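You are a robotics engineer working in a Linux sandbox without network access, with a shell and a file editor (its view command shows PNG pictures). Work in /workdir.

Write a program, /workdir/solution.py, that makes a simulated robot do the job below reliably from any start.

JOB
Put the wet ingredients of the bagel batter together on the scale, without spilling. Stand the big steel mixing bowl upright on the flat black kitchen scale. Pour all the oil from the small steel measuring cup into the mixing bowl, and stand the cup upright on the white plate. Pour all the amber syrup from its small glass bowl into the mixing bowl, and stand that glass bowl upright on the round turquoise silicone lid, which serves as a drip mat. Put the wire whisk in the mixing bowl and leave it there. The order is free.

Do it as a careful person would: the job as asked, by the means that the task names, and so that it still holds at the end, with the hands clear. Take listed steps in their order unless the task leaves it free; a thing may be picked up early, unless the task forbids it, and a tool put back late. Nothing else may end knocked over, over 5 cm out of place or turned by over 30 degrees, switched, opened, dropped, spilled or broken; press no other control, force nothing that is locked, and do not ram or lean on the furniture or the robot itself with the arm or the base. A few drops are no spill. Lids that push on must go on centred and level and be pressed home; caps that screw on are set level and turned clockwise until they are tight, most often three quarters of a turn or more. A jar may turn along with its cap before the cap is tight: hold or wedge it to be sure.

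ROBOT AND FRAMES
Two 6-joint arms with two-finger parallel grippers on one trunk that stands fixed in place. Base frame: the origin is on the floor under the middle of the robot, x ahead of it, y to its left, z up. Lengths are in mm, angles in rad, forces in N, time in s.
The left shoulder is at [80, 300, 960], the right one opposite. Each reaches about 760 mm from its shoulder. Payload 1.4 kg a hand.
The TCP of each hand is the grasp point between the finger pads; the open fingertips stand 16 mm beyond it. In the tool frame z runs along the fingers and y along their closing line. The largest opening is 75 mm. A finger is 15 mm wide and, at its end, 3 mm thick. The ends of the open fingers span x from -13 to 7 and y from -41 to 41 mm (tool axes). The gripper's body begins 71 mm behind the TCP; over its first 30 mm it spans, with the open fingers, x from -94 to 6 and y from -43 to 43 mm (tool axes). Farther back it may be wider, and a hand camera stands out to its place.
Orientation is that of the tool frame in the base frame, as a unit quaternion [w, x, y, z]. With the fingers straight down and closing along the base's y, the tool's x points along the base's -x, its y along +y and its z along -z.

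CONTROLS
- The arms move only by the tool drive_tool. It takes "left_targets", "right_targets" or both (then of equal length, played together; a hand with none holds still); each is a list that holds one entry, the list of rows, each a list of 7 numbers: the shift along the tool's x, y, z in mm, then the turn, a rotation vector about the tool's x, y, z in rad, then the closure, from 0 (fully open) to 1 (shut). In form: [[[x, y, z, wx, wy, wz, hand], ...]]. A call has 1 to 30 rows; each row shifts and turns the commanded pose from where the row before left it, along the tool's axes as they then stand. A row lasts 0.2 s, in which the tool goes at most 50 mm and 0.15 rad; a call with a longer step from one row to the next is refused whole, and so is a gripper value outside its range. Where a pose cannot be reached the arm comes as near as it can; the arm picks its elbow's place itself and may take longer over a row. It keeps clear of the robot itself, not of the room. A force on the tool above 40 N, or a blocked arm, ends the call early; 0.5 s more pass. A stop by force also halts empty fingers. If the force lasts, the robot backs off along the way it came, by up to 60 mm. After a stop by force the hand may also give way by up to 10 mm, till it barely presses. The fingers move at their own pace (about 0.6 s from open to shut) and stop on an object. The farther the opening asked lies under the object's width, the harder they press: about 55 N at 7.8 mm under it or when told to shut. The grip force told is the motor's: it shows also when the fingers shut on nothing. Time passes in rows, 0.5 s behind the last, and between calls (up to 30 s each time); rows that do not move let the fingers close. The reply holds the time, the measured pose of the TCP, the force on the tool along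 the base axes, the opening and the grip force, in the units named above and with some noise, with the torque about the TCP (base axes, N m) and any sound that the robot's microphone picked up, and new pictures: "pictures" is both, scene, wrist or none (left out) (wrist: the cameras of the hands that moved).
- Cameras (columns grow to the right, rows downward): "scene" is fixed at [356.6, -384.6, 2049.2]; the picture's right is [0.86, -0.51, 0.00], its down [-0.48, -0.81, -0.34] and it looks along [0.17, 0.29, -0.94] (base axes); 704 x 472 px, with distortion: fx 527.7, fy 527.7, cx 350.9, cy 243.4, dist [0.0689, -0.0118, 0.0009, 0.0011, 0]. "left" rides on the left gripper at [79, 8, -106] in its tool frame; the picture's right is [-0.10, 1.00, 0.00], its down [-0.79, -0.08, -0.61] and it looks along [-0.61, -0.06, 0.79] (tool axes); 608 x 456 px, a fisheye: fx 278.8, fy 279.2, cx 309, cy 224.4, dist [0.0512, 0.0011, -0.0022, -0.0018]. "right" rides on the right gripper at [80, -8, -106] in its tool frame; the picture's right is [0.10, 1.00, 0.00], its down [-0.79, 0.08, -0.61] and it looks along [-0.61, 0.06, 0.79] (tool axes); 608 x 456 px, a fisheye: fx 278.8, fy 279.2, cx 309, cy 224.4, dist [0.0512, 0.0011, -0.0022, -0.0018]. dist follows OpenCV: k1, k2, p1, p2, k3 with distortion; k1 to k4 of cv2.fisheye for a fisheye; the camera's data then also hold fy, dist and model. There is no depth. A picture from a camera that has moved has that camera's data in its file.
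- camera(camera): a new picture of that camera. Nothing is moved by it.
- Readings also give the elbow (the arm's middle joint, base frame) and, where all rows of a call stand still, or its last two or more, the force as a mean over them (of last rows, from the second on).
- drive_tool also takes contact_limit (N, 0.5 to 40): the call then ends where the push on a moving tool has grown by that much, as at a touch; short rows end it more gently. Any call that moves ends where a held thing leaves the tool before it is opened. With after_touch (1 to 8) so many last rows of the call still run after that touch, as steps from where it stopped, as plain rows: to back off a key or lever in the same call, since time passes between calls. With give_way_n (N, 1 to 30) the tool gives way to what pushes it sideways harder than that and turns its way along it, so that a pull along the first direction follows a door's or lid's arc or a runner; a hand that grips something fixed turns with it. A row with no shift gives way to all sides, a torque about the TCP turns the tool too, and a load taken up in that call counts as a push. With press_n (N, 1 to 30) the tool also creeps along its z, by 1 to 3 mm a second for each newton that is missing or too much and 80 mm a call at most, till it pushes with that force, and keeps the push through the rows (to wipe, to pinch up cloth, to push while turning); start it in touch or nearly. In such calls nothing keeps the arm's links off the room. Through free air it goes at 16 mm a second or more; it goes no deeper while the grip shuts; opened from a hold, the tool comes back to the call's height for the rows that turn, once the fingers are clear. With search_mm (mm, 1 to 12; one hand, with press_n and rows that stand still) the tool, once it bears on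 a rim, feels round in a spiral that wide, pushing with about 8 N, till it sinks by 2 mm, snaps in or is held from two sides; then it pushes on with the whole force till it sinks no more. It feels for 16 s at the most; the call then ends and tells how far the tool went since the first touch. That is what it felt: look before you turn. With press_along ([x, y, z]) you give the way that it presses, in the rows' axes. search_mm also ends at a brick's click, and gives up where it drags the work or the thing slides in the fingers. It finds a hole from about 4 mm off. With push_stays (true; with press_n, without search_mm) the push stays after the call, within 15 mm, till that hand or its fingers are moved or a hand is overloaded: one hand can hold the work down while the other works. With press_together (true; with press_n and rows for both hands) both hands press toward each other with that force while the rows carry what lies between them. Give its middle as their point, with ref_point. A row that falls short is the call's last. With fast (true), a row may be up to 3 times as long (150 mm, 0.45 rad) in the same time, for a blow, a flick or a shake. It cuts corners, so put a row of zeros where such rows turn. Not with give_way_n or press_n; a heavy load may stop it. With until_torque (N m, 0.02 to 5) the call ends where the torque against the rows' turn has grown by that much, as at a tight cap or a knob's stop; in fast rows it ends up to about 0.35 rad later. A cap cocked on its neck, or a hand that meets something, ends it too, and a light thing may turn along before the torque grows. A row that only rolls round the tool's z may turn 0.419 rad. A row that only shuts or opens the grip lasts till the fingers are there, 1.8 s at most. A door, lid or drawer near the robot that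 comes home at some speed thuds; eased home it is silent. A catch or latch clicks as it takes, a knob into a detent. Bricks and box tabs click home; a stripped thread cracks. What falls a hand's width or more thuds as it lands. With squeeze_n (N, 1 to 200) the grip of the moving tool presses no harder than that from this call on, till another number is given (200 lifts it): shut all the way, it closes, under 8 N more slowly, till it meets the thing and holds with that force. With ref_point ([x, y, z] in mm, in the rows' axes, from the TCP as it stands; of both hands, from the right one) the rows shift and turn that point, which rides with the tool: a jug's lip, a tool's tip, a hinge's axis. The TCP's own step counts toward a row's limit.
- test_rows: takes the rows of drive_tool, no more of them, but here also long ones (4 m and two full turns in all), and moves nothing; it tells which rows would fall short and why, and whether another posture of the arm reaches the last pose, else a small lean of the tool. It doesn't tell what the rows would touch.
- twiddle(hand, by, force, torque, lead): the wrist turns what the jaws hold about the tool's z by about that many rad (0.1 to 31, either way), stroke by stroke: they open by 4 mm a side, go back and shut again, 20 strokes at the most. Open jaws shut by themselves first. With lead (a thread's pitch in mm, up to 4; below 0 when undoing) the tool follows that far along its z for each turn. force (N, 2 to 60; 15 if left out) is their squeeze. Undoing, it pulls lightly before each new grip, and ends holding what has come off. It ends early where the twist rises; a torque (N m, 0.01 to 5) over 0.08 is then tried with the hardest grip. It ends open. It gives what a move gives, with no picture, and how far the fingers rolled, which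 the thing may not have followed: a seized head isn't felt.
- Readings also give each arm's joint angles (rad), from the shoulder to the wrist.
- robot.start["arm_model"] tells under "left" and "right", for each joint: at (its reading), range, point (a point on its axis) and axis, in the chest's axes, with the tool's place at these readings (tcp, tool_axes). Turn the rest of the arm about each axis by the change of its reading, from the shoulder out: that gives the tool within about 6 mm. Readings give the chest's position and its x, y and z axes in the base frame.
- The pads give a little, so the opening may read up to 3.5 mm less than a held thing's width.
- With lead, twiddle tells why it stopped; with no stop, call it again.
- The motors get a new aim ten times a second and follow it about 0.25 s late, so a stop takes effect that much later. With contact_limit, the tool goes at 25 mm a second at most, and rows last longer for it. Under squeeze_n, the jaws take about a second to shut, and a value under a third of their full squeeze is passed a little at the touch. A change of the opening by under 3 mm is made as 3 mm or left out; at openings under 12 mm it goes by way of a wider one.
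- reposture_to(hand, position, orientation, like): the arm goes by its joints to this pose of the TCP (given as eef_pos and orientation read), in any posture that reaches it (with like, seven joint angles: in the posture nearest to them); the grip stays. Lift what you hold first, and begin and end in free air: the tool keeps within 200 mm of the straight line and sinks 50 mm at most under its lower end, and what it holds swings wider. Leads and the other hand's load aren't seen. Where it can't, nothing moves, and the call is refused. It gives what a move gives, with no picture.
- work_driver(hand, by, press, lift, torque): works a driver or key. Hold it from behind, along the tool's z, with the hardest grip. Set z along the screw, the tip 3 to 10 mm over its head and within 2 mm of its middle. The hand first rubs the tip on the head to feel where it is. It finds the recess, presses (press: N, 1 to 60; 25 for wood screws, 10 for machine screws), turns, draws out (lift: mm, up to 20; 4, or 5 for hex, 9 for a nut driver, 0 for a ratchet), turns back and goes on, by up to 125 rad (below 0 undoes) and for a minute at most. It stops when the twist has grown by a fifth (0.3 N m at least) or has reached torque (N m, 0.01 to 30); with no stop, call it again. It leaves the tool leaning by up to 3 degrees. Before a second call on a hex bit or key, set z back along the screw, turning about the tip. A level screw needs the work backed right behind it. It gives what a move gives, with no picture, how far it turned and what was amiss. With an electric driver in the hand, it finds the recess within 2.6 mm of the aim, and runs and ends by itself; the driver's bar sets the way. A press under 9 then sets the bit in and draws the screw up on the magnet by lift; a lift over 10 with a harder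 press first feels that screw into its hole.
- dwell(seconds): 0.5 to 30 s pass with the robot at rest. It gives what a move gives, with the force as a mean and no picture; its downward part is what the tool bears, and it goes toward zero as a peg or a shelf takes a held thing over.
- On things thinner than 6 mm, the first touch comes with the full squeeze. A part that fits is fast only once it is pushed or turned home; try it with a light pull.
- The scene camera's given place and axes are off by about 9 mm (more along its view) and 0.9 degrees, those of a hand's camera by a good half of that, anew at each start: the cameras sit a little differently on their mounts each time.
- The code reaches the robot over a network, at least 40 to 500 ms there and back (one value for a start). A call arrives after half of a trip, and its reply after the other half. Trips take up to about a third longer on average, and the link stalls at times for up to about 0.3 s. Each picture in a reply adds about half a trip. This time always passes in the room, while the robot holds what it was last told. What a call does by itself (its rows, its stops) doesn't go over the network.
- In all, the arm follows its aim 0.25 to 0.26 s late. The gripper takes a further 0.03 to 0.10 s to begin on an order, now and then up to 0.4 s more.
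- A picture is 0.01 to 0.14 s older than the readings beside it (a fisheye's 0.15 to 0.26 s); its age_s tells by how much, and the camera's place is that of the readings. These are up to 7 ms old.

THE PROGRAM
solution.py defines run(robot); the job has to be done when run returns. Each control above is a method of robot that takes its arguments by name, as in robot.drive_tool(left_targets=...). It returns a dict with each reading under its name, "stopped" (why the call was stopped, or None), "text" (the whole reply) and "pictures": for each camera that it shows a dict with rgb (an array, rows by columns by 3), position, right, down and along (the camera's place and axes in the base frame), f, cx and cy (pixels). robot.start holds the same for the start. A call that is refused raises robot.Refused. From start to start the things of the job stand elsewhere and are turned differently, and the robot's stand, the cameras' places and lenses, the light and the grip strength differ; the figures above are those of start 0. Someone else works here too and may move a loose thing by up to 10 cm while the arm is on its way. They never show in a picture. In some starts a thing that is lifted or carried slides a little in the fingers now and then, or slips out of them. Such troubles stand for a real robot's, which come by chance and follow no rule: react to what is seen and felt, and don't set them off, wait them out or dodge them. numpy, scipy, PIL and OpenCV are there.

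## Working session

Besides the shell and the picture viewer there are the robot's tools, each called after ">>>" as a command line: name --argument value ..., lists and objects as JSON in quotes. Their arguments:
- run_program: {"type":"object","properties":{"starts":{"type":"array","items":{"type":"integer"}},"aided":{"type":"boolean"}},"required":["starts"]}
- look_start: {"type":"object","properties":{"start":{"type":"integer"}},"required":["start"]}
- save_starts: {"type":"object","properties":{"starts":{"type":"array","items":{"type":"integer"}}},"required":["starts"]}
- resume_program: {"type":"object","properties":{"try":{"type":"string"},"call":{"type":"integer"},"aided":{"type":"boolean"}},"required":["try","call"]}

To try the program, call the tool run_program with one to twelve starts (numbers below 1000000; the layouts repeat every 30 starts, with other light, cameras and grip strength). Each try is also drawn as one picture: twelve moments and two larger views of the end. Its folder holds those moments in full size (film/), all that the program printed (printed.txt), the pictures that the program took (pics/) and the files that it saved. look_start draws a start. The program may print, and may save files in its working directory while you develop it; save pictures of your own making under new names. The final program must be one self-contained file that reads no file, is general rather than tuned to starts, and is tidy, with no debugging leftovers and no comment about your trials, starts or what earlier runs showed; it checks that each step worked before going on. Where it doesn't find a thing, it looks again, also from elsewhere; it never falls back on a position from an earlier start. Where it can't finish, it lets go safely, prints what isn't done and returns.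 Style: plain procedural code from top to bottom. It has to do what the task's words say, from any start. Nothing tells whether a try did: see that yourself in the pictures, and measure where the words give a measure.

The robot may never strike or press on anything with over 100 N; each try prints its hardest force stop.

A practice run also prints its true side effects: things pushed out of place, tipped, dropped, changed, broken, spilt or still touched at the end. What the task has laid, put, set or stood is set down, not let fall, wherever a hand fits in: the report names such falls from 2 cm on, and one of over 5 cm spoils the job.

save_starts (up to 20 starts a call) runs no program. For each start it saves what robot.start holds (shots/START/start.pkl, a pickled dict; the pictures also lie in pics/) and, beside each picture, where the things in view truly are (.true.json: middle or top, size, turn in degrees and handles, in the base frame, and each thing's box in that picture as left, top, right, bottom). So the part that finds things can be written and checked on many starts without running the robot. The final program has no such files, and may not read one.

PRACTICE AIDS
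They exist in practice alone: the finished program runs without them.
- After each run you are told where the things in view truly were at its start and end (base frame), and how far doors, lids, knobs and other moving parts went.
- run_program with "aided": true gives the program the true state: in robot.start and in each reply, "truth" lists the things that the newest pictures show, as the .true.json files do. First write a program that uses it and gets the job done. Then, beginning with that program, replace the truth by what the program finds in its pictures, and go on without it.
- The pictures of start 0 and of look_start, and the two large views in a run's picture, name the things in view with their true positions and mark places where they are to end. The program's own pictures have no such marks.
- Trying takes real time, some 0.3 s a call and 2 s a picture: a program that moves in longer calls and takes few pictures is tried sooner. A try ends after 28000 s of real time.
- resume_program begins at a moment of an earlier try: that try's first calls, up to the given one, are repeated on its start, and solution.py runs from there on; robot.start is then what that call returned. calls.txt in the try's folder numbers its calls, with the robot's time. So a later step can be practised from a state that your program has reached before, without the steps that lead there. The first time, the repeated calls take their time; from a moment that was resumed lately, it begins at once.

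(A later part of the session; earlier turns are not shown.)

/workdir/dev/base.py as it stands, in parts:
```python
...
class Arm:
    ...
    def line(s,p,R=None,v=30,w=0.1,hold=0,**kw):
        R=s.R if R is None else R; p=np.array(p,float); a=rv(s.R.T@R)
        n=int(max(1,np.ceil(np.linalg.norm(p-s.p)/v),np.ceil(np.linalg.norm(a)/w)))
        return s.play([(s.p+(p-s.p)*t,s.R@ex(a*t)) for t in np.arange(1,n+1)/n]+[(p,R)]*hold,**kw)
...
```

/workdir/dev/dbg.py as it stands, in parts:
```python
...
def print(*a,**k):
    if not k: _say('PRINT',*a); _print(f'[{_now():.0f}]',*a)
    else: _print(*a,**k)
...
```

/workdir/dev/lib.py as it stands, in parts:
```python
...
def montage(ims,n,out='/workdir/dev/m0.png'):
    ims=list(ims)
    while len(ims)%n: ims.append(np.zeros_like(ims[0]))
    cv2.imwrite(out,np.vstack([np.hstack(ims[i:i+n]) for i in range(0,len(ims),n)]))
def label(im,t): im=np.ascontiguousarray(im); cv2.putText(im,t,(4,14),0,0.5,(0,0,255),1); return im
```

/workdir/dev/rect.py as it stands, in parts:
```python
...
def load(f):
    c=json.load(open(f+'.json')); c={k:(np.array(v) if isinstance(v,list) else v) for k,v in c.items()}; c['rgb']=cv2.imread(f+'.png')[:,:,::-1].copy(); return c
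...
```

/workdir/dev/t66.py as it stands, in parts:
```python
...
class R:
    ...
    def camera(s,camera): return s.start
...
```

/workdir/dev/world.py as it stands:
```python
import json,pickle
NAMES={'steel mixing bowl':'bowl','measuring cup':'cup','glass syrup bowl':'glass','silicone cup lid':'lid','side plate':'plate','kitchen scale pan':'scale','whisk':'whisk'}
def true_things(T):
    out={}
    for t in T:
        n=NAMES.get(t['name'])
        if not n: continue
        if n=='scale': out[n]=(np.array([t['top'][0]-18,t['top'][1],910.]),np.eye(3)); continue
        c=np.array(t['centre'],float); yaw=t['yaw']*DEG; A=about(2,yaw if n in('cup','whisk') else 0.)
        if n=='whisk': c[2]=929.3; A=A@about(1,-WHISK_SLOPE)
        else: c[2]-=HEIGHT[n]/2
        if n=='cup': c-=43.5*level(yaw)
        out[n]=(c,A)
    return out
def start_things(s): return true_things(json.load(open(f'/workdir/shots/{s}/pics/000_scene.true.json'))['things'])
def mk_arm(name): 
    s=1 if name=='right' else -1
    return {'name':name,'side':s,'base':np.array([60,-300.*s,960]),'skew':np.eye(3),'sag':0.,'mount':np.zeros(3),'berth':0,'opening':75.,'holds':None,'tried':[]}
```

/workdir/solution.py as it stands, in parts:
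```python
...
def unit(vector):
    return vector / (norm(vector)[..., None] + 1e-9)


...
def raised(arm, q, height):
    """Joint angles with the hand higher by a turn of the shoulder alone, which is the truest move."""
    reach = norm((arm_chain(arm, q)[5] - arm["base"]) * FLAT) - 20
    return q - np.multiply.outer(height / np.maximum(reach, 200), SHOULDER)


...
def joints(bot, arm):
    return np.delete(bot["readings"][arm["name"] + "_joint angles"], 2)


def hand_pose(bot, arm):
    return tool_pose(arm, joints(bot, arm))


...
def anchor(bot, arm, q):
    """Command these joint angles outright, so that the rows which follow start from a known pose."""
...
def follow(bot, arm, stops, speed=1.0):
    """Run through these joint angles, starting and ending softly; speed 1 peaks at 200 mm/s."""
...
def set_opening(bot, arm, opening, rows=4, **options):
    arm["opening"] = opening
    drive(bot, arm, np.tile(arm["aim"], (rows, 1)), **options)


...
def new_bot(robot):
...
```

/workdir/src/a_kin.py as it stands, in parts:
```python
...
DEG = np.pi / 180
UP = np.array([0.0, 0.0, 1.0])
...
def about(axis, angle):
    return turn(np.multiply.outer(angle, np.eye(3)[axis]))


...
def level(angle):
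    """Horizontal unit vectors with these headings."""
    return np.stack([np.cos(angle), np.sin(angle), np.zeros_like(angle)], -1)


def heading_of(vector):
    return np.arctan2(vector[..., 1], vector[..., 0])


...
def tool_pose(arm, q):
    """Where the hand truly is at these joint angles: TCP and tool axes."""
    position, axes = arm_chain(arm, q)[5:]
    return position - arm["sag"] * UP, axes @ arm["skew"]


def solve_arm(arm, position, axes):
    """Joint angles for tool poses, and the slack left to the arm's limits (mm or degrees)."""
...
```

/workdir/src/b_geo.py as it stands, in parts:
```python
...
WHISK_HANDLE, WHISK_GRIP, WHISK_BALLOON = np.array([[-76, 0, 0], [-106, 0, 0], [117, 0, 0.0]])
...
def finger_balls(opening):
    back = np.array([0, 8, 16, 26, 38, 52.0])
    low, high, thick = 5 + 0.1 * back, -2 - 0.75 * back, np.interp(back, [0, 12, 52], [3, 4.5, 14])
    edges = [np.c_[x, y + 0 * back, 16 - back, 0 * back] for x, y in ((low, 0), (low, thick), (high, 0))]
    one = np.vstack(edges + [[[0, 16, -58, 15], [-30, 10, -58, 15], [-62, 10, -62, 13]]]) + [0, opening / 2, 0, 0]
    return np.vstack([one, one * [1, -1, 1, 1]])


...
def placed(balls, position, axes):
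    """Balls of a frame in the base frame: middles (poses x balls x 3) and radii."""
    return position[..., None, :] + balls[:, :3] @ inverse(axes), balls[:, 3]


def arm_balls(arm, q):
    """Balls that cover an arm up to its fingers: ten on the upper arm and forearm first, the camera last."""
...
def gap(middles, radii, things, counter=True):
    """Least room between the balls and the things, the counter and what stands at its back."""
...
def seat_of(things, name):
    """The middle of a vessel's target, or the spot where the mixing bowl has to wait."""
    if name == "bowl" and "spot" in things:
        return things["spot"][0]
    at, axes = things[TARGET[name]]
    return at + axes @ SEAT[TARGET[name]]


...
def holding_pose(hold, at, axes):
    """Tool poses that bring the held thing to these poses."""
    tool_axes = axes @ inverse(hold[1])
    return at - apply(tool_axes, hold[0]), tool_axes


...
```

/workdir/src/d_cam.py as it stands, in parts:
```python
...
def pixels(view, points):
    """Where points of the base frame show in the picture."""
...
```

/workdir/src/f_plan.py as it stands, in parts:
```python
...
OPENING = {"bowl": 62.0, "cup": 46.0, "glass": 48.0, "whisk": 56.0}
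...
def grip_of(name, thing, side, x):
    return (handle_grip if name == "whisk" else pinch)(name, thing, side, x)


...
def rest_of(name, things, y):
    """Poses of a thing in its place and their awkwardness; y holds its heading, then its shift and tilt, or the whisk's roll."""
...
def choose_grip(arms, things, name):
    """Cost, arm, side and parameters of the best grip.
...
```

>>> resume_program --try "053_start305" --call 168 --aided true

```text
start 305: the program ran to its end; ended at 508 s after 2 calls; force stops 0; side effects: none; picture: runs/059_start305/film.png
truly, at the start (base frame, mm): steel mixing bowl middle [486.0, -289.0, 972.0], turned 10.0 degrees; kitchen scale pan top [628.0, 40.0, 928.0], turned -90.0 degrees; measuring cup middle [732.0, 260.0, 936.0], turned 0.0 degrees; side plate middle [485.0, 362.0, 920.0], turned 150.0 degrees; glass syrup bowl middle [802.0, -104.0, 935.0], turned -173.0 degrees; silicone cup lid middle [722.0, -278.0, 920.0], turned 98.0 degrees; whisk middle [425.0, 27.0, 937.0], turned -79.0 degrees; kitchen scale tare button middle [524.0, -15.0, 929.0], slid to -0.0 (shut 0.0, open 2.0); kitchen scale middle [610.0, 40.0, 919.0], turned -90.0 degrees; baking unit top drawer middle [609.0, 350.0, 723.0], slid to 0.0 (shut 0.0, open 380.0)
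truly, at the end (base frame, mm): steel mixing bowl middle [632.0, 53.0, 990.0], turned 124.0 degrees; kitchen scale pan top [628.0, 40.0, 928.0], turned -90.0 degrees; measuring cup middle [528.0, 354.0, 942.0], turned -11.0 degrees; side plate middle [485.0, 362.0, 920.0], turned 150.0 degrees; glass syrup bowl middle [724.0, -279.0, 955.0], turned -177.0 degrees; silicone cup lid middle [722.0, -278.0, 920.0], turned 98.0 degrees; whisk middle [425.0, 27.0, 937.0], turned -79.0 degrees; kitchen scale middle [610.0, 40.0, 919.0], turned -90.0 degrees
truly, parts that move: kitchen scale tare button slides from 0 (shut) to 2 (open) mm: -0 at the start, -0 to -0 on the way, -0 at the end; baking unit top drawer slides from 0 (shut) to 380 (open) mm: 0 at the start, 0 to 0 on the way, 0 at the end
start t 506.6 q [ 24.1  20.   93.4  56.5  74.2 -56.7] tcp [401.  136.5 921.4] x [-12.8  93.9 -32.1] y [99.1 13.5 -0. ] z [  4.3 -31.8 -94.7] w 55.9 gf 0.0 F [-5.7, 1.8, 8.7] None
     {'centre': [425.0, 27.0, 937.0], 'size': [289.0, 56.0, 53.0], 'yaw': -79.0, 'tilt': 0, 'foot_top_z': [910.0, 963.0], 'handles': [[407.0, 105.0, 924.0]]}
     {'centre': [425.0, 27.0, 937.0], 'size': [289.0, 56.0, 53.0], 'yaw': -79.0, 'tilt': 0, 'foot_top_z': [910.0, 963.0], 'handles': [[407.0, 105.0, 924.0]]}
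```

>>> resume_program --try "053_start305" --call 169 --aided true

```text
start 305: the program ran to its end; ended at 509 s after 2 calls; force stops 1, the hardest at 40 N; side effects: whisk is still touched; picture: runs/060_start305/film.png
truly, at the start (base frame, mm): steel mixing bowl middle [486.0, -289.0, 972.0], turned 10.0 degrees; kitchen scale pan top [628.0, 40.0, 928.0], turned -90.0 degrees; measuring cup middle [732.0, 260.0, 936.0], turned 0.0 degrees; side plate middle [485.0, 362.0, 920.0], turned 150.0 degrees; glass syrup bowl middle [802.0, -104.0, 935.0], turned -173.0 degrees; silicone cup lid middle [722.0, -278.0, 920.0], turned 98.0 degrees; whisk middle [425.0, 27.0, 937.0], turned -79.0 degrees; kitchen scale tare button middle [524.0, -15.0, 929.0], slid to -0.0 (shut 0.0, open 2.0); kitchen scale middle [610.0, 40.0, 919.0], turned -90.0 degrees; baking unit top drawer middle [609.0, 350.0, 723.0], slid to 0.0 (shut 0.0, open 380.0)
truly, at the end (base frame, mm): steel mixing bowl middle [632.0, 53.0, 990.0], turned 124.0 degrees; kitchen scale pan top [628.0, 40.0, 928.0], turned -90.0 degrees; measuring cup middle [528.0, 354.0, 942.0], turned -11.0 degrees; side plate middle [485.0, 362.0, 920.0], turned 150.0 degrees; glass syrup bowl middle [724.0, -279.0, 955.0], turned -177.0 degrees; silicone cup lid middle [722.0, -278.0, 920.0], turned 98.0 degrees; whisk middle [407.0, 23.0, 937.0], turned -81.0 degrees; kitchen scale tare button middle [524.0, -15.0, 929.0], slid to -0.0 (shut 0.0, open 2.0); kitchen scale middle [610.0, 40.0, 919.0], turned -90.0 degrees
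truly, parts that move: kitchen scale tare button slides from 0 (shut) to 2 (open) mm: -0 at the start, -0 to -0 on the way, -0 at the end; baking unit top drawer slides from 0 (shut) to 380 (open) mm: 0 at the start, 0 to 0 on the way, 0 at the end
start t 507.9 q [ 24.3  19.4  93.7  58.2  73.1 -56.5] tcp [391.3 135.9 923.4] x [-13.6  93.7 -32.3] y [99.1 13.2 -3.3] z [  1.2 -32.4 -94.6] w 20.0 gf 52.9 F [-0.9, -0.6, 0.2] stopped in row 1 (left hand): the force on the tool passed its limit at 40 N (the readings are from after the stop); the commanded pose is now the measured one
     {'centre': [407.0, 23.0, 937.0], 'size': [289.0, 56.0, 53.0], 'yaw': -81.0, 'tilt': 0, 'foot_top_z': [910.0, 963.0], 'handles': [[393.0, 102.0, 924.0]]}
     {'centre': [407.0, 23.0, 937.0], 'size': [289.0, 56.0, 53.0], 'yaw': -81.0, 'tilt': 0, 'foot_top_z': [910.0, 963.0], 'handles': [[393.0, 102.0, 924.0]]}
```

```bash
cd /workdir && for d in runs/0[2-5]*; do if [ -f $d/dbg.txt ]; then awk -v d=$d '/TAKE/{n=$3; if($2=="TAKE")n=$3; else n=$4} /TAKE /{match($0,/TAKE [a-z]+/); n=substr($0,RSTART+5,RLENGTH-5); st="take"} /POUR/{st="pour"} /PUT/{st="put"} /PRINT Setback/&&(/left the tool/||/slipped/||/very edge/){print d,n,st,substr($0,1,110)}' $d/dbg.txt; fi; done | cut -c6-150; echo; for d in runs/0[2-5]*; do [ -f $d/dbg.txt ] && grep -ao "TAKE [a-z]*" $d/dbg.txt; done | sort | uniq -c; for d in runs/0[2-5]*; do [ -f $d/dbg.txt ] || grep -aH "left the tool\|slipped\|very edge" $d/printed.txt | cut -c1-120; done
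```

```text
039_start46 whisk take [503.5] PRINT Setback: the left arm: stopped in row 9 (left hand): the held thing left the tool; the commanded
052_start64805 bowl take [ 84.1] PRINT Setback: the right arm: stopped in row 11 (right hand): the held thing left the tool; the comman

    186 TAKE bowl
     79 TAKE cup
     94 TAKE glass
     93 TAKE whisk
runs/046_start231/printed.txt:Setback: the right arm: stopped in row 11 (right hand): the held thing left the tool; the 
runs/050_start64805/printed.txt:Setback: the bowl hangs by its very edge
runs/050_start64805/printed.txt:Setback: the left arm: stopped in row 5 (left hand): the held thing left the tool; the c
runs/050_start64805/printed.txt:Setback: the left arm: stopped in row 10 (left hand): the held thing left the tool; the 
runs/050_start7106/printed.txt:Setback: the cup hangs by its very edge
runs/050_start9117/printed.txt:Setback: the right arm: stopped in row 5 (right hand): the held thing left the tool; the 
runs/053_start302/printed.txt:Setback: the bowl hangs by its very edge
runs/053_start306/printed.txt:Setback: the left arm: stopped in row 12 (left hand): the held thing left the tool; the co
runs/053_start306/printed.txt:Setback: the left arm: stopped in row 11 (left hand): the held thing left the tool; the co
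runs/053_start311/printed.txt:Setback: the cup hangs by its very edge
```

```bash
cd /workdir && python3 - <<'EOF'
exec(open('/workdir/dev/lib.py').read())
for s in range(30):
    try: T=start_things(s)
    except Exception as e: print(s,'none'); continue
    w=T['whisk']; print(s,w[0][:2],round(heading_of(w[1][:,0])/DEG),'scale',T['scale'][0][:2],'plate',T['plate'][0][:2])
EOF
grep -a "GRIP whisk" runs/04[478]*/dbg.txt runs/052*/dbg.txt | sed 's/runs.//; s/.dbg.txt//' | awk '{$2="";print}' | cut -c1-90
```

```text
0 [420.  20.] -95 scale [610. -60.] plate [476. 341.]
1 [ 440. -150.] 90 scale [ 610. -160.] plate [506. 142.]
2 [ 440. -150.] 90 scale [ 610. -160.] plate [485. 237.]
3 none
4 [440.  50.] 90 scale [610.  40.] plate [480. 415.]
5 [425.  27.] -79 scale [610.  40.] plate [485. 362.]
6 [440. 100.] 90 scale [610.  90.] plate [500. 426.]
7 [412. -18.] 93 scale [610. -60.] plate [491. 325.]
8 [440.  50.] 90 scale [610.  40.] plate [486. 334.]
9 [440.  50.] 90 scale [610.  40.] plate [497. 361.]
10 [ 440. -150.] 90 scale [ 610. -160.] plate [458. 202.]
11 [440. -50.] 90 scale [610. -60.] plate [507. 274.]
12 [440. -50.] 90 scale [610. -60.] plate [518. 266.]
13 [440.  50.] 90 scale [610.  40.] plate [538. 332.]
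14 [440. -50.] 90 scale [610. -60.] plate [477. 322.]
15 [440.  50.] 90 scale [610.  40.] plate [504. 365.]
16 [440. 100.] 90 scale [610.  90.] plate [492. 416.]
17 [416.  31.] -88 scale [610.  40.] plate [476. 347.]
18 [440.   0.] 90 scale [610. -10.] plate [483. 293.]
19 [440. -50.] 90 scale [610. -60.] plate [473. 290.]
20 [440. 150.] 90 scale [610. 140.] plate [498. 456.]
21 [440.  50.] 90 scale [610.  40.] plate [494. 351.]
22 [440.  50.] 90 scale [610.  40.] plate [503. 392.]
23 [440.  50.] 90 scale [610.  40.] plate [516. 347.]
24 [440. -50.] 90 scale [610. -60.] plate [510. 292.]
25 [440. -50.] 90 scale [610. -60.] plate [486. 273.]
26 [ 440. -150.] 90 scale [ 610. -160.] plate [504. 192.]
27 [440. -50.] 90 scale [610. -60.] plate [488. 249.]
28 [440.  50.] 90 scale [610.  40.] plate [505. 434.]
29 [440.  50.] 90 scale [610.  40.] plate [485. 348.]
044_start107:[499.6]  whisk 19.1 left -1 [ -3. 1. -20. -63.]
044_start111:[436.0]  whisk 23.6 right -1 [ -5. 3. -10. 21.]
044_start126:[509.7]  whisk 19.7 left -1 [ 14. -4. -11. 11.]
044_start136:[433.7]  whisk 20.6 left -1 [17. -4. 5. 31.]
044_start62:[431.3]  whisk 18.0 right -1 [ 2. 1. -7. 29.]
044_start71:[647.5]  whisk 19.1 right -1 [ 0. -1. 30. 17.]
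044_start73:[587.9]  whisk 23.1 left -1 [21. -7. -7. 11.]
044_start80:[428.8]  whisk 18.8 left -1 [10. -3. 55. 93.]
044_start81:[560.0]  whisk 21.8 right -1 [ -6. 3. -56. 60.]
044_start82:[516.1]  whisk 23.0 left -1 [ 22. -7. -37. 4.]
044_start83:[550.0]  whisk 23.5 left -1 [ 20. -8. 1. -35.]
047_start240:[586.2]  whisk 21.0 left -1 [ 2. -2. -47. 30.]
047_start241:[516.9]  whisk 18.6 right -1 [ 3. -2. 16. -16.]
047_start242:[462.4]  whisk 18.2 right -1 [ 2. -2. -70. -12.]
047_start244:[503.4]  whisk 23.9 right -1 [-6. -2. -4. 0.]
047_start244:[541.2]  whisk 30.4 left -1 [13. -5. -0. 11.]
047_start245:[442.8]  whisk 21.5 left 1 [-17. 2. 32. 64.]
047_start246:[444.9]  whisk 19.7 left -1 [13. -4. 43. 17.]
047_start247:[450.3]  whisk 19.3 right -1 [ 1. -2. 19. 5.]
047_start248:[454.2]  whisk 23.1 right -1 [ -5. 3. -10. -20.]
047_start249:[632.0]  whisk 22.6 left -1 [ 21. -6. -18. -32.]
047_start250:[724.9]  whisk 18.2 right -1 [ 2. -2. -26. 25.]
047_start251:[546.4]  whisk 19.0 right -1 [ 1. -2. 21. 27.]
047_start252:[522.5]  whisk 19.5 right -1 [ 2. -2. -35. -51.]
048_start253:[491.0]  whisk 23.1 left -1 [ 19. -8. -22. 20.]
048_start254:[503.4]  whisk 19.1 right -1 [ 1. -2. 11. 5.]
048_start255:[447.9]  whisk 23.2 right -1 [ -6. 2. 28. -30.]
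048_start256:[444.7]  whisk 20.0 left -1 [ 15. -4. -12. -24.]
048_start257:[479.1]  whisk 18.8 left -1 [ 1. 2. -5. 18.]
048_start258:[460.9]  whisk 20.6 right -1 [ -6. -2. 12. -49.]
048_start259:[502.6]  whisk 19.2 right -1 [ 2. -2. -25. -23.]
048_start260:[507.2]  whisk 18.1 left -1 [ 6. -3. -28. -32.]
048_start261:[452.6]  whisk 22.8 left -1 [22. -7. 20. 35.]
048_start262:[448.6]  whisk 22.3 right -1 [-5. 3. 1. -5.]
048_start262:[483.9]  whisk 22.6 left -1 [ 9. -5. 25. 19.]
048_start263:[453.7]  whisk 22.6 left -1 [20. -7. 19. -9.]
048_start264:[548.3]  whisk 19.5 right -1 [ 1. -2. -37. -40.]
048_start264:[584.7]  whisk 24.4 right 1 [-17. -2. 38. 62.]
052_start231:[407.9]  whisk 22.3 right -1 [ -5. -1. -12. 28.]
052_start64805:[502.8]  whisk 21.1 left 1 [-16. -2. -0. -18.]
052_start7106:[381.3]  whisk 18.1 right -1 [ 2. -1. -30. -0.]
052_start9117:[454.5]  whisk 18.9 right -1 [ 2. -2. -32. 18.]
```

```bash
cd /workdir && ls runs/055_start306/pics runs/060_start305/pics runs/058_start307/pics | tr '\n' ' '; python3 - <<'EOF'
exec(open('/workdir/dev/lib.py').read())
fs=sorted(glob.glob('/workdir/runs/055_start306/pics/*_left.png'))
fs=[fs[-9],fs[-1],sorted(glob.glob('/workdir/runs/060_start305/pics/*_left.png'))[-1],sorted(glob.glob('/workdir/runs/058_start307/pics/*_right.png'))[-1]]
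montage([label(cv2.resize(cv2.imread(f)[:340,170:450],None,fx=1.5,fy=1.5,interpolation=cv2.INTER_CUBIC),f[-30:]) for f in fs],4)
EOF
```

```text
runs/055_start306/pics: 199_scene.json 199_scene.png 200_left.json 200_left.png 201_left.json 201_left.png 201_scene.json 201_scene.png 202_left.json 202_left.png 202_scene.json 202_scene.png 203_left.json 203_left.png 203_scene.json 203_scene.png 204_left.json 204_left.png 204_scene.json 204_scene.png 205_left.json 205_left.png 205_scene.json 205_scene.png 206_left.json 206_left.png 206_scene.json 206_scene.png 207_left.json 207_left.png 207_scene.json 207_scene.png 208_left.json 208_left.png 208_scene.json 208_scene.png  runs/058_start307/pics: 199_scene.json 199_scene.png 200_right.json 200_right.png  runs/060_start305/pics: 206_scene.json 206_scene.png 207_left.json 207_left.png 
```

View /workdir/dev/m0.png

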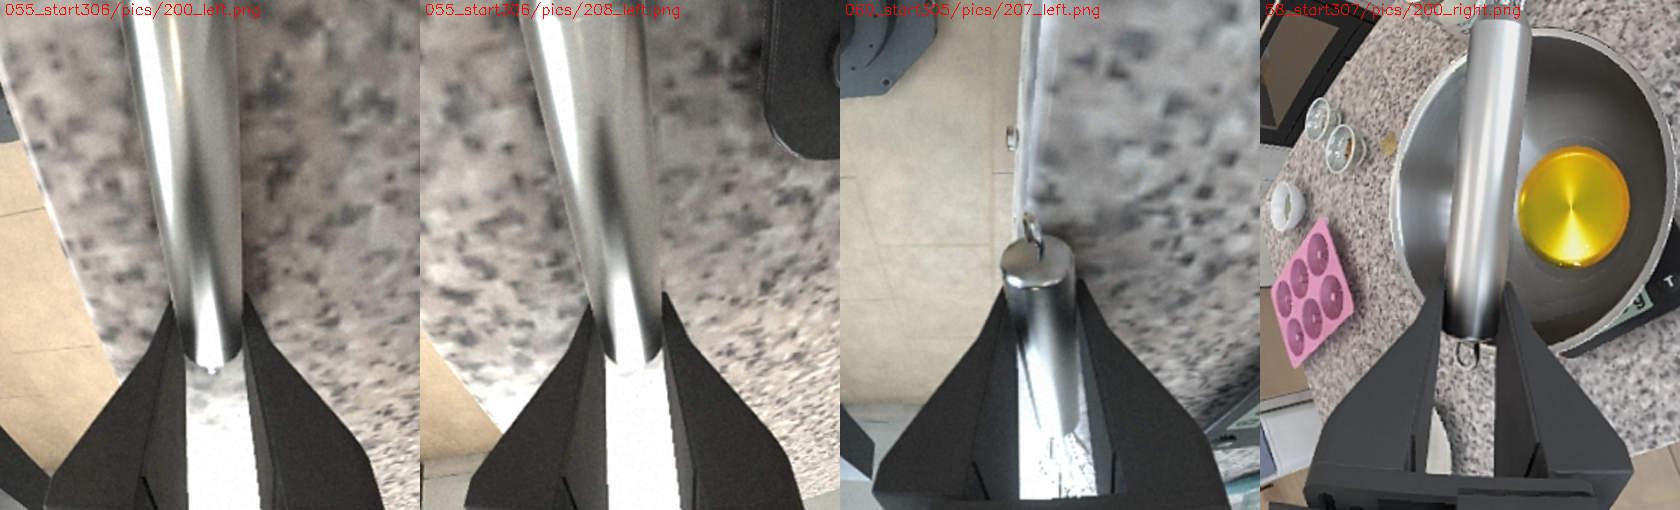

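```bash
cd /workdir && cat > dev/p3.py <<'EOF'


def run(robot):
    np.set_printoptions(precision=1,suppress=True,linewidth=200)
    bot=new_bot(robot); r=robot.start
    arm=min(bot['arms'],key=lambda a:r[a['name']+'_eef_pos'][2]); side=arm['name']
    def tell(tag):
        r=bot['readings']; p,A=hand_pose(bot,arm)
        w=[t for t in robot.camera(camera=side).get('truth') or [] if t['name']=='whisk']
        if w:
            c,h=np.array(w[0]['centre'],float),np.array(w[0]['handles'][0],float); d=unit(c-h)@A
            print(tag,'z',round(p[2]),'w',r[side+'_grip_width'],'gf',r[side+'_gripper_force'],'handle in tool',(h-p)@A,'pivot',round(np.arctan2(d[2],abs(d[0]))/DEG),w[0]['foot_top_z'])
    arm['opening']=0; tell('start')
    anchor(bot,arm,joints(bot,arm))
    try:
        follow(bot,arm,raised(arm,arm['aim'],30),0.35); tell('lifted')
        for f in (40,30,22,16,12,9,6,4,3,2):
            set_opening(bot,arm,0,8,squeeze_n=f); tell(f'squeeze {f}')
    except Setback as e: print(e); tell('end')
EOF
cat src/*.py dev/world.py dev/p3.py > solution.py
```

```text
(no output)
```

>>> resume_program --try "053_start306" --call 165 --aided true

```text
start 306: the program ran to its end; ended at 493 s after 24 calls; force stops 0; side effects: whisk is still touched; picture: runs/061_start306/film.png
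truly, at the start (base frame, mm): steel mixing bowl middle [510.0, -170.0, 972.0], turned -90.0 degrees; kitchen scale pan top [628.0, 90.0, 928.0], turned -90.0 degrees; measuring cup middle [732.0, 310.0, 936.0], turned 0.0 degrees; side plate middle [500.0, 426.0, 920.0], turned -32.0 degrees; glass syrup bowl middle [712.0, -66.0, 935.0], turned 107.0 degrees; silicone cup lid middle [709.0, -277.0, 920.0], turned 90.0 degrees; whisk middle [440.0, 100.0, 937.0], turned 90.0 degrees; kitchen scale tare button middle [524.0, 35.0, 929.0], slid to -0.0 (shut 0.0, open 2.0); baking unit top drawer middle [609.0, 400.0, 723.0], slid to 0.0 (shut 0.0, open 380.0); kitchen scale middle [610.0, 90.0, 919.0], turned -90.0 degrees; bowl cupboard drawer middle [609.0, -225.0, 734.0], slid to 0.0 (shut 0.0, open 380.0)
truly, at the end (base frame, mm): steel mixing bowl middle [632.0, 104.0, 990.0], turned -74.0 degrees; kitchen scale pan top [628.0, 90.0, 928.0], turned -90.0 degrees; measuring cup middle [538.0, 419.0, 942.0], turned -6.0 degrees; side plate middle [500.0, 426.0, 920.0], turned -32.0 degrees; glass syrup bowl middle [711.0, -278.0, 955.0], turned 104.0 degrees; silicone cup lid middle [709.0, -277.0, 920.0], turned 90.0 degrees; whisk middle [429.0, 100.0, 945.0], turned 89.0 degrees; kitchen scale tare button middle [524.0, 35.0, 929.0], slid to -0.0 (shut 0.0, open 2.0); kitchen scale middle [610.0, 90.0, 919.0], turned -90.0 degrees; bowl cupboard drawer middle [609.0, -225.0, 734.0], slid to 0.0 (shut 0.0, open 380.0)
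truly, parts that move: kitchen scale tare button slides from 0 (shut) to 2 (open) mm: -0 at the start, -0 to -0 on the way, -0 at the end; baking unit top drawer slides from 0 (shut) to 380 (open) mm: 0 at the start, 0 to 0 on the way, 0 at the end; bowl cupboard drawer slides from 0 (shut) to 380 (open) mm: 0 at the start, 0 to 0 on the way, 0 at the end
start z 928 w 20.0 gf 50.1 handle in tool [47.9  2.4 -8. ] pivot -24 [907.0, 967.0]
lifted z 950 w 20.0 gf 50.5 handle in tool [49.3  2.8 -4.2] pivot -25 [919.0, 983.0]
squeeze 40 z 949 w 20.0 gf 49.7 handle in tool [48.7  3.2 -4.8] pivot -24 [919.0, 983.0]
squeeze 30 z 948 w 20.0 gf 30.9 handle in tool [48.3  3.8 -5.6] pivot -23 [918.0, 983.0]
squeeze 22 z 950 w 20.4 gf 20.8 handle in tool [49.2  3.3 -3.9] pivot -24 [916.0, 984.0]
squeeze 16 z 950 w 20.4 gf 16.0 handle in tool [49.4  3.5 -2.7] pivot -21 [904.0, 985.0]
squeeze 12 z 951 w 20.4 gf 15.3 handle in tool [49.8  3.2 -2.3] pivot -21 [904.0, 986.0]
squeeze 9 z 952 w 20.4 gf 9.8 handle in tool [49.1  2.7 -1.6] pivot -21 [904.0, 986.0]
squeeze 6 z 952 w 20.7 gf 5.3 handle in tool [49.8  3.2 -1.8] pivot -21 [904.0, 986.0]
squeeze 4 z 952 w 20.7 gf 5.9 handle in tool [51.1  2.9 -2.2] pivot -21 [904.0, 986.0]
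squeeze 3 z 952 w 20.7 gf 6.0 handle in tool [51.1  2.9 -2.2] pivot -21 [904.0, 986.0]
squeeze 2 z 952 w 20.7 gf 6.1 handle in tool [51.1  2.9 -2.2] pivot -21 [904.0, 986.0]
```

```bash
cd /workdir && cat > dev/t85.py <<'EOF'
exec(open('/workdir/dev/lib.py').read())
def final_things(s):
    T=start_things(s)
    for n in ('bowl','glass','cup'): T[n]=(seat_of(T,n),T[n][1] if n!='cup' else about(2,-0.3))
    return T
def leaning_whisk(bowl, heading, roll=0.0):
    axes = about(2, heading) @ about(1, LEAN) @ about(0, roll)
    return bowl + OFF * level(heading) + 33 * UP - axes @ WHISK_BALLOON, axes
for gx,OFF,LEAN,op in eval(sys.argv[1]):
    WHISK_GRIP=np.array([gx,0,0.]); LEAN*=DEG; OPENING['whisk']=op
    print('== grip',gx,OFF,LEAN/DEG,op)
    for s in (0,1,4,5,6,7,11,17,18,20):
        T=final_things(s); arms=[mk_arm('left'),mk_arm('right')]
        c,arm,side,x=choose_grip(arms,T,'whisk')
        if arm is None: print(s,'none'); continue
        pose,hold,_=grip_of('whisk',T['whisk'],side,x); rest=rest_of('whisk',T,x[5:])[0]; rp=holding_pose(hold,*rest)
        q,sl=solve_arm(arm,*rp); q0,sl0=solve_arm(arm,*pose); B={'bowl':T['bowl']}
        f=lambda q,o:gap(*placed(finger_balls(o),*tool_pose(arm,q[None])),B,False)[0]
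        a=lambda q:gap(*arm_balls(arm,q[None]),B,False)[0]
        print(s,f"cost {c:.0f}",arm['name'],side,'slant,roll',(x[:2]/DEG).round(),'rest',((x[5:7]/DEG+180)%360-180).round(),f"grip: slack {sl0:.0f} arm {a(q0):.0f} | rest: slack {sl:.0f} fingers {f(q,op):.0f} arm {a(q):.0f}",flush=True)
EOF
(python3 dev/t85.py "[(-106,32,35,56),(-40,42,33,40)]" > dev/o1.txt 2>&1 &); python3 dev/t85.py "[(-30,42,33,40),(-70,40,39,40)]" > dev/o2.txt 2>&1; sleep 8; cat dev/o1.txt dev/o2.txt
```

```text
== grip -106 32 35.0 56
0 cost 16 left -1 slant,roll [ 1. -2.] rest [ 29. -52.] grip: slack 15 arm 158 | rest: slack 10 fingers 34 arm 40
1 cost 14 right -1 slant,roll [ 3. -2.] rest [ 93. -37.] grip: slack 21 arm 37 | rest: slack 10 fingers 35 arm 50
4 cost 18 left -1 slant,roll [23. -6.] rest [ 57. -34.] grip: slack 10 arm 51 | rest: slack 10 fingers 24 arm 43
5 cost 16 left 1 slant,roll [-14.   1.] rest [-95.  44.] grip: slack 32 arm 46 | rest: slack 10 fingers 24 arm 31
6 cost 15 left -1 slant,roll [14. -4.] rest [ 58. -35.] grip: slack 10 arm 46 | rest: slack 10 fingers 32 arm 53
7 cost 15 right -1 slant,roll [ 2. -2.] rest [ 94. -42.] grip: slack 11 arm 26 | rest: slack 10 fingers 34 arm 42
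11 cost 15 right -1 slant,roll [ 1. -2.] rest [ 93. -42.] grip: slack 14 arm 32 | rest: slack 10 fingers 35 arm 43
17 cost 15 left -1 slant,roll [-2. -2.] rest [ 42. -44.] grip: slack 10 arm 46 | rest: slack 10 fingers 35 arm 58
18 cost 16 right -1 slant,roll [-6. -1.] rest [ 90. -47.] grip: slack 10 arm 39 | rest: slack 10 fingers 35 arm 47
20 cost 14 left -1 slant,roll [ 8. -3.] rest [ 63. -35.] grip: slack 10 arm 42 | rest: slack 10 fingers 34 arm 60
== grip -40 42 33.0 40
0 cost 30 right -1 slant,roll [12. 13.] rest [-72.  24.] grip: slack 3 arm 85 | rest: slack 6 fingers 11 arm 26
1 cost 22 right 1 slant,roll [-8. -7.] rest [103. -26.] grip: slack 29 arm 26 | rest: slack 11 fingers 10 arm 27
4 cost 27 left -1 slant,roll [11. -5.] rest [ 70. -33.] grip: slack 10 arm 34 | rest: slack 2 fingers 11 arm 25
5 cost 26 left 1 slant,roll [-1.  2.] rest [-122.   33.] grip: slack 14 arm 27 | rest: slack 2 fingers 9 arm 26
6 cost 20 left -1 slant,roll [ 6. -3.] rest [ 67. -34.] grip: slack 10 arm 34 | rest: slack 10 fingers 11 arm 26
7 cost 23 right 1 slant,roll [-1. -1.] rest [115. -34.] grip: slack 13 arm 37 | rest: slack 5 fingers 9 arm 26
11 cost 24 right 1 slant,roll [-1. -7.] rest [116. -28.] grip: slack 22 arm 27 | rest: slack 6 fingers 9 arm 26
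17 cost 26 left 1 slant,roll [-1.  2.] rest [-123.   33.] grip: slack 16 arm 31 | rest: slack 2 fingers 9 arm 26
18 cost 51 right -1 slant,roll [-20.  -7.] rest [ 85. -39.] grip: slack 4 arm 27 | rest: slack 3 fingers 2 arm 26
20 cost 20 left -1 slant,roll [ 5. -3.] rest [ 73. -32.] grip: slack 14 arm 30 | rest: slack 10 fingers 12 arm 31
== grip -30 42 33.0 40
0 cost 29 right -1 slant,roll [11. 12.] rest [-74.  24.] grip: slack 3 arm 82 | rest: slack 2 fingers 19 arm 25
1 cost 18 right 1 slant,roll [-6. -7.] rest [106. -25.] grip: slack 28 arm 26 | rest: slack 10 fingers 17 arm 27
4 cost 32 left -1 slant,roll [10. -7.] rest [ 71. -31.] grip: slack 14 arm 36 | rest: slack 2 fingers 17 arm 24
5 cost 34 left 1 slant,roll [-3.  1.] rest [-124.   35.] grip: slack 14 arm 27 | rest: slack 1 fingers 15 arm 24
6 cost 18 left -1 slant,roll [11. -5.] rest [ 79. -29.] grip: slack 19 arm 33 | rest: slack 8 fingers 19 arm 26
7 cost 21 right 1 slant,roll [-2. -1.] rest [121. -33.] grip: slack 12 arm 40 | rest: slack 2 fingers 16 arm 26
11 cost 22 right 1 slant,roll [-2. -6.] rest [121. -27.] grip: slack 19 arm 27 | rest: slack 2 fingers 17 arm 26
17 cost 33 left 1 slant,roll [-3.  2.] rest [-123.   34.] grip: slack 16 arm 33 | rest: slack 2 fingers 15 arm 23
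18 cost 58 right -1 slant,roll [-33.  -4.] rest [ 71. -41.] grip: slack 4 arm 27 | rest: slack 8 fingers 4 arm 25
20 cost 16 left -1 slant,roll [ 6. -4.] rest [ 81. -30.] grip: slack 17 arm 28 | rest: slack 10 fingers 19 arm 29
== grip -70 40 39.0 40
0 cost 27 left -1 slant,roll [-5. -2.] rest [ 35. -55.] grip: slack 12 arm 70 | rest: slack 10 fingers 6 arm 26
1 cost 22 right -1 slant,roll [-1. -4.] rest [ 96. -36.] grip: slack 24 arm 26 | rest: slack 10 fingers 8 arm 40
4 cost 24 left -1 slant,roll [15. -6.] rest [ 66. -34.] grip: slack 10 arm 42 | rest: slack 10 fingers 8 arm 41
5 cost 22 left 1 slant,roll [3. 5.] rest [-109.   35.] grip: slack 17 arm 26 | rest: slack 7 fingers 11 arm 26
6 cost 22 left -1 slant,roll [13. -2.] rest [ 75. -35.] grip: slack 11 arm 37 | rest: slack 10 fingers 9 arm 44
7 cost 21 right 1 slant,roll [ 4. -3.] rest [105. -37.] grip: slack 14 arm 30 | rest: slack 10 fingers 11 arm 27
11 cost 24 right 1 slant,roll [-4. -8.] rest [108. -32.] grip: slack 27 arm 27 | rest: slack 6 fingers 11 arm 26
17 cost 22 left 1 slant,roll [4. 4.] rest [-109.   36.] grip: slack 17 arm 26 | rest: slack 7 fingers 11 arm 27
18 cost 27 right -1 slant,roll [-10.  -3.] rest [ 93. -49.] grip: slack 6 arm 26 | rest: slack 11 fingers 7 arm 32
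20 cost 21 left -1 slant,roll [ 9. -1.] rest [ 78. -35.] grip: slack 12 arm 38 | rest: slack 10 fingers 9 arm 48
```

```bash
cd /workdir && cat > dev/t86.py <<'EOF'
exec(open('/workdir/dev/lib.py').read())
D=[]
for f in sorted(glob.glob('/workdir/runs/0[45]*/log.pkl')):
    if int(f.split('/')[3][:3]) not in (44,47,48,52): continue
    L=pickle.load(open(f,'rb')); last=None
    for e in L:
        if e['kind']=='scene': last=e
        if e['kind']=='fit' and e['name']=='bowl' and last:
            for a in last['arms']:
                if a['holds']=='whisk':
                    D.append({'id':f.split('/')[3][:3]+'_'+f.split('start')[1][:-8],'view':e['view'],'arm':a,'readings':last['readings']})
pickle.dump(D,open('/workdir/dev/held.pkl','wb')); print(len(D))
montage([label(cv2.resize(np.ascontiguousarray(d['view']['rgb'][:330,220:400,::-1]),None,fx=0.8,fy=0.8,interpolation=cv2.INTER_AREA),d['id']) for d in D],10)
EOF
python3 dev/t86.py; for d in runs/04[478]*/dbg.txt runs/052*/dbg.txt; do awk '/TAKE whisk/{w=1} w&&/lower/{print $0; w=0}' $d; done | sed 's/.*left //; s/ lag / /' | awk '{printf "%.0f/%.0f ", $1-25,$2}'
```

```text
39
-1/28 -4/19 5/19 -5/24 -7/24 -1/19 1/32 -2/20 -3/24 10/39 9/39 -3/24 -5/21 -4/23 -2/26 -7/25 7/21 -8/23 -5/20 7/19 -6/30 -3/23 -6/27 2/26 -3/25 -3/24 -4/23 -2/26 -1/22 -3/23 -1/21 4/19 3/35 10/27 -2/22 -3/23 -8/23 -7/30 -1/26 
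```

View /workdir/dev/m0.png

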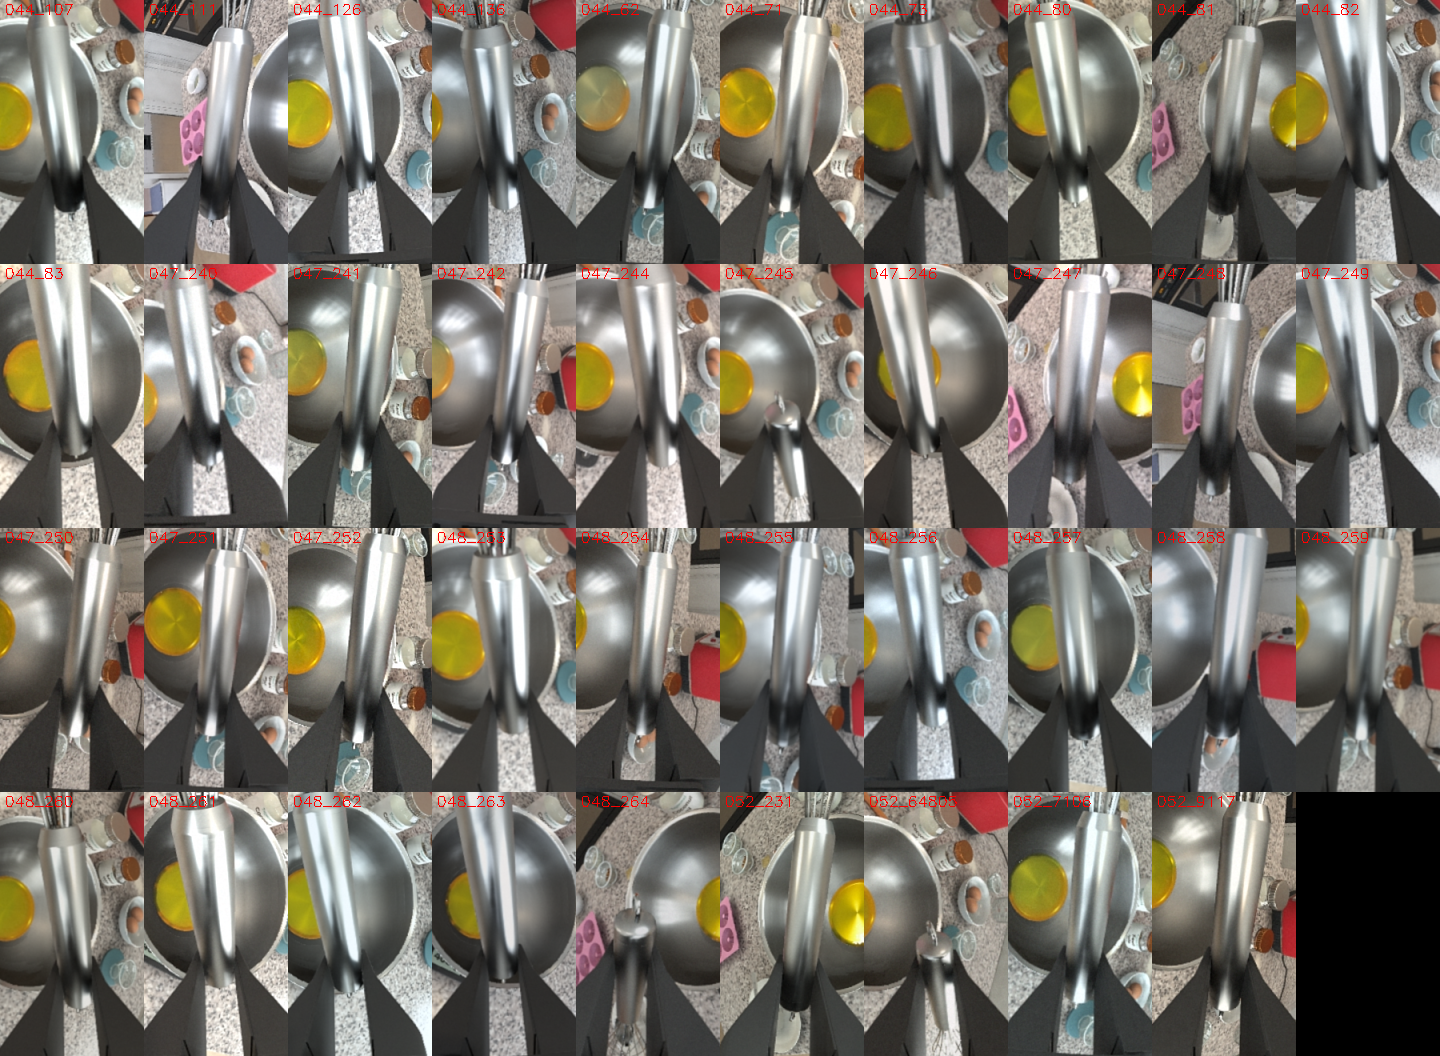

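```bash
cd /workdir && cat > dev/t87.py <<'EOF'
exec(open('/workdir/dev/lib.py').read())
D=[]
for f in sorted(glob.glob('/workdir/runs/0[45]*/log.pkl')):
    if int(f.split('/')[3][:3]) not in (44,47,48,52): continue
    L=pickle.load(open(f,'rb')); k=0
    for e in L:
        if e['kind']=='handle': D.append(dict(e,id=f.split('/')[3][:3]+'_'+f.split('start')[1][:-8]+f'_{k}',k=k)); k+=1
pickle.dump(D,open('/workdir/dev/lying.pkl','wb')); print(len(D))
ims=[]
for d in [d for d in D if d['k']==0][:12]:
    v=d['view']; at,A=d['pose']
    g=np.stack(np.meshgrid(np.arange(-160,30,.25),np.arange(-25,25,.25),[0.],indexing='xy'),-1)[:,:,0]
    im=cv2.remap(np.ascontiguousarray(v['rgb'][...,::-1]),pixels(v,at+g@A.T).astype(np.float32),None,cv2.INTER_CUBIC)
    for x in range(-150,30,10): cv2.line(im,((x+160)*4,190),((x+160)*4,200 ),(0,0,255) if x%50==0 else (255,0,0),1)
    for y in (-10,10): cv2.line(im,(0,(y+25)*4),(30,(y+25)*4),(0,0,255),1);cv2.line(im,(730,(y+25)*4),(760,(y+25)*4),(0,0,255),1)
    ims.append(label(im,d['id']))
montage(ims,2)
EOF
python3 dev/t87.py
```

```text
123
```

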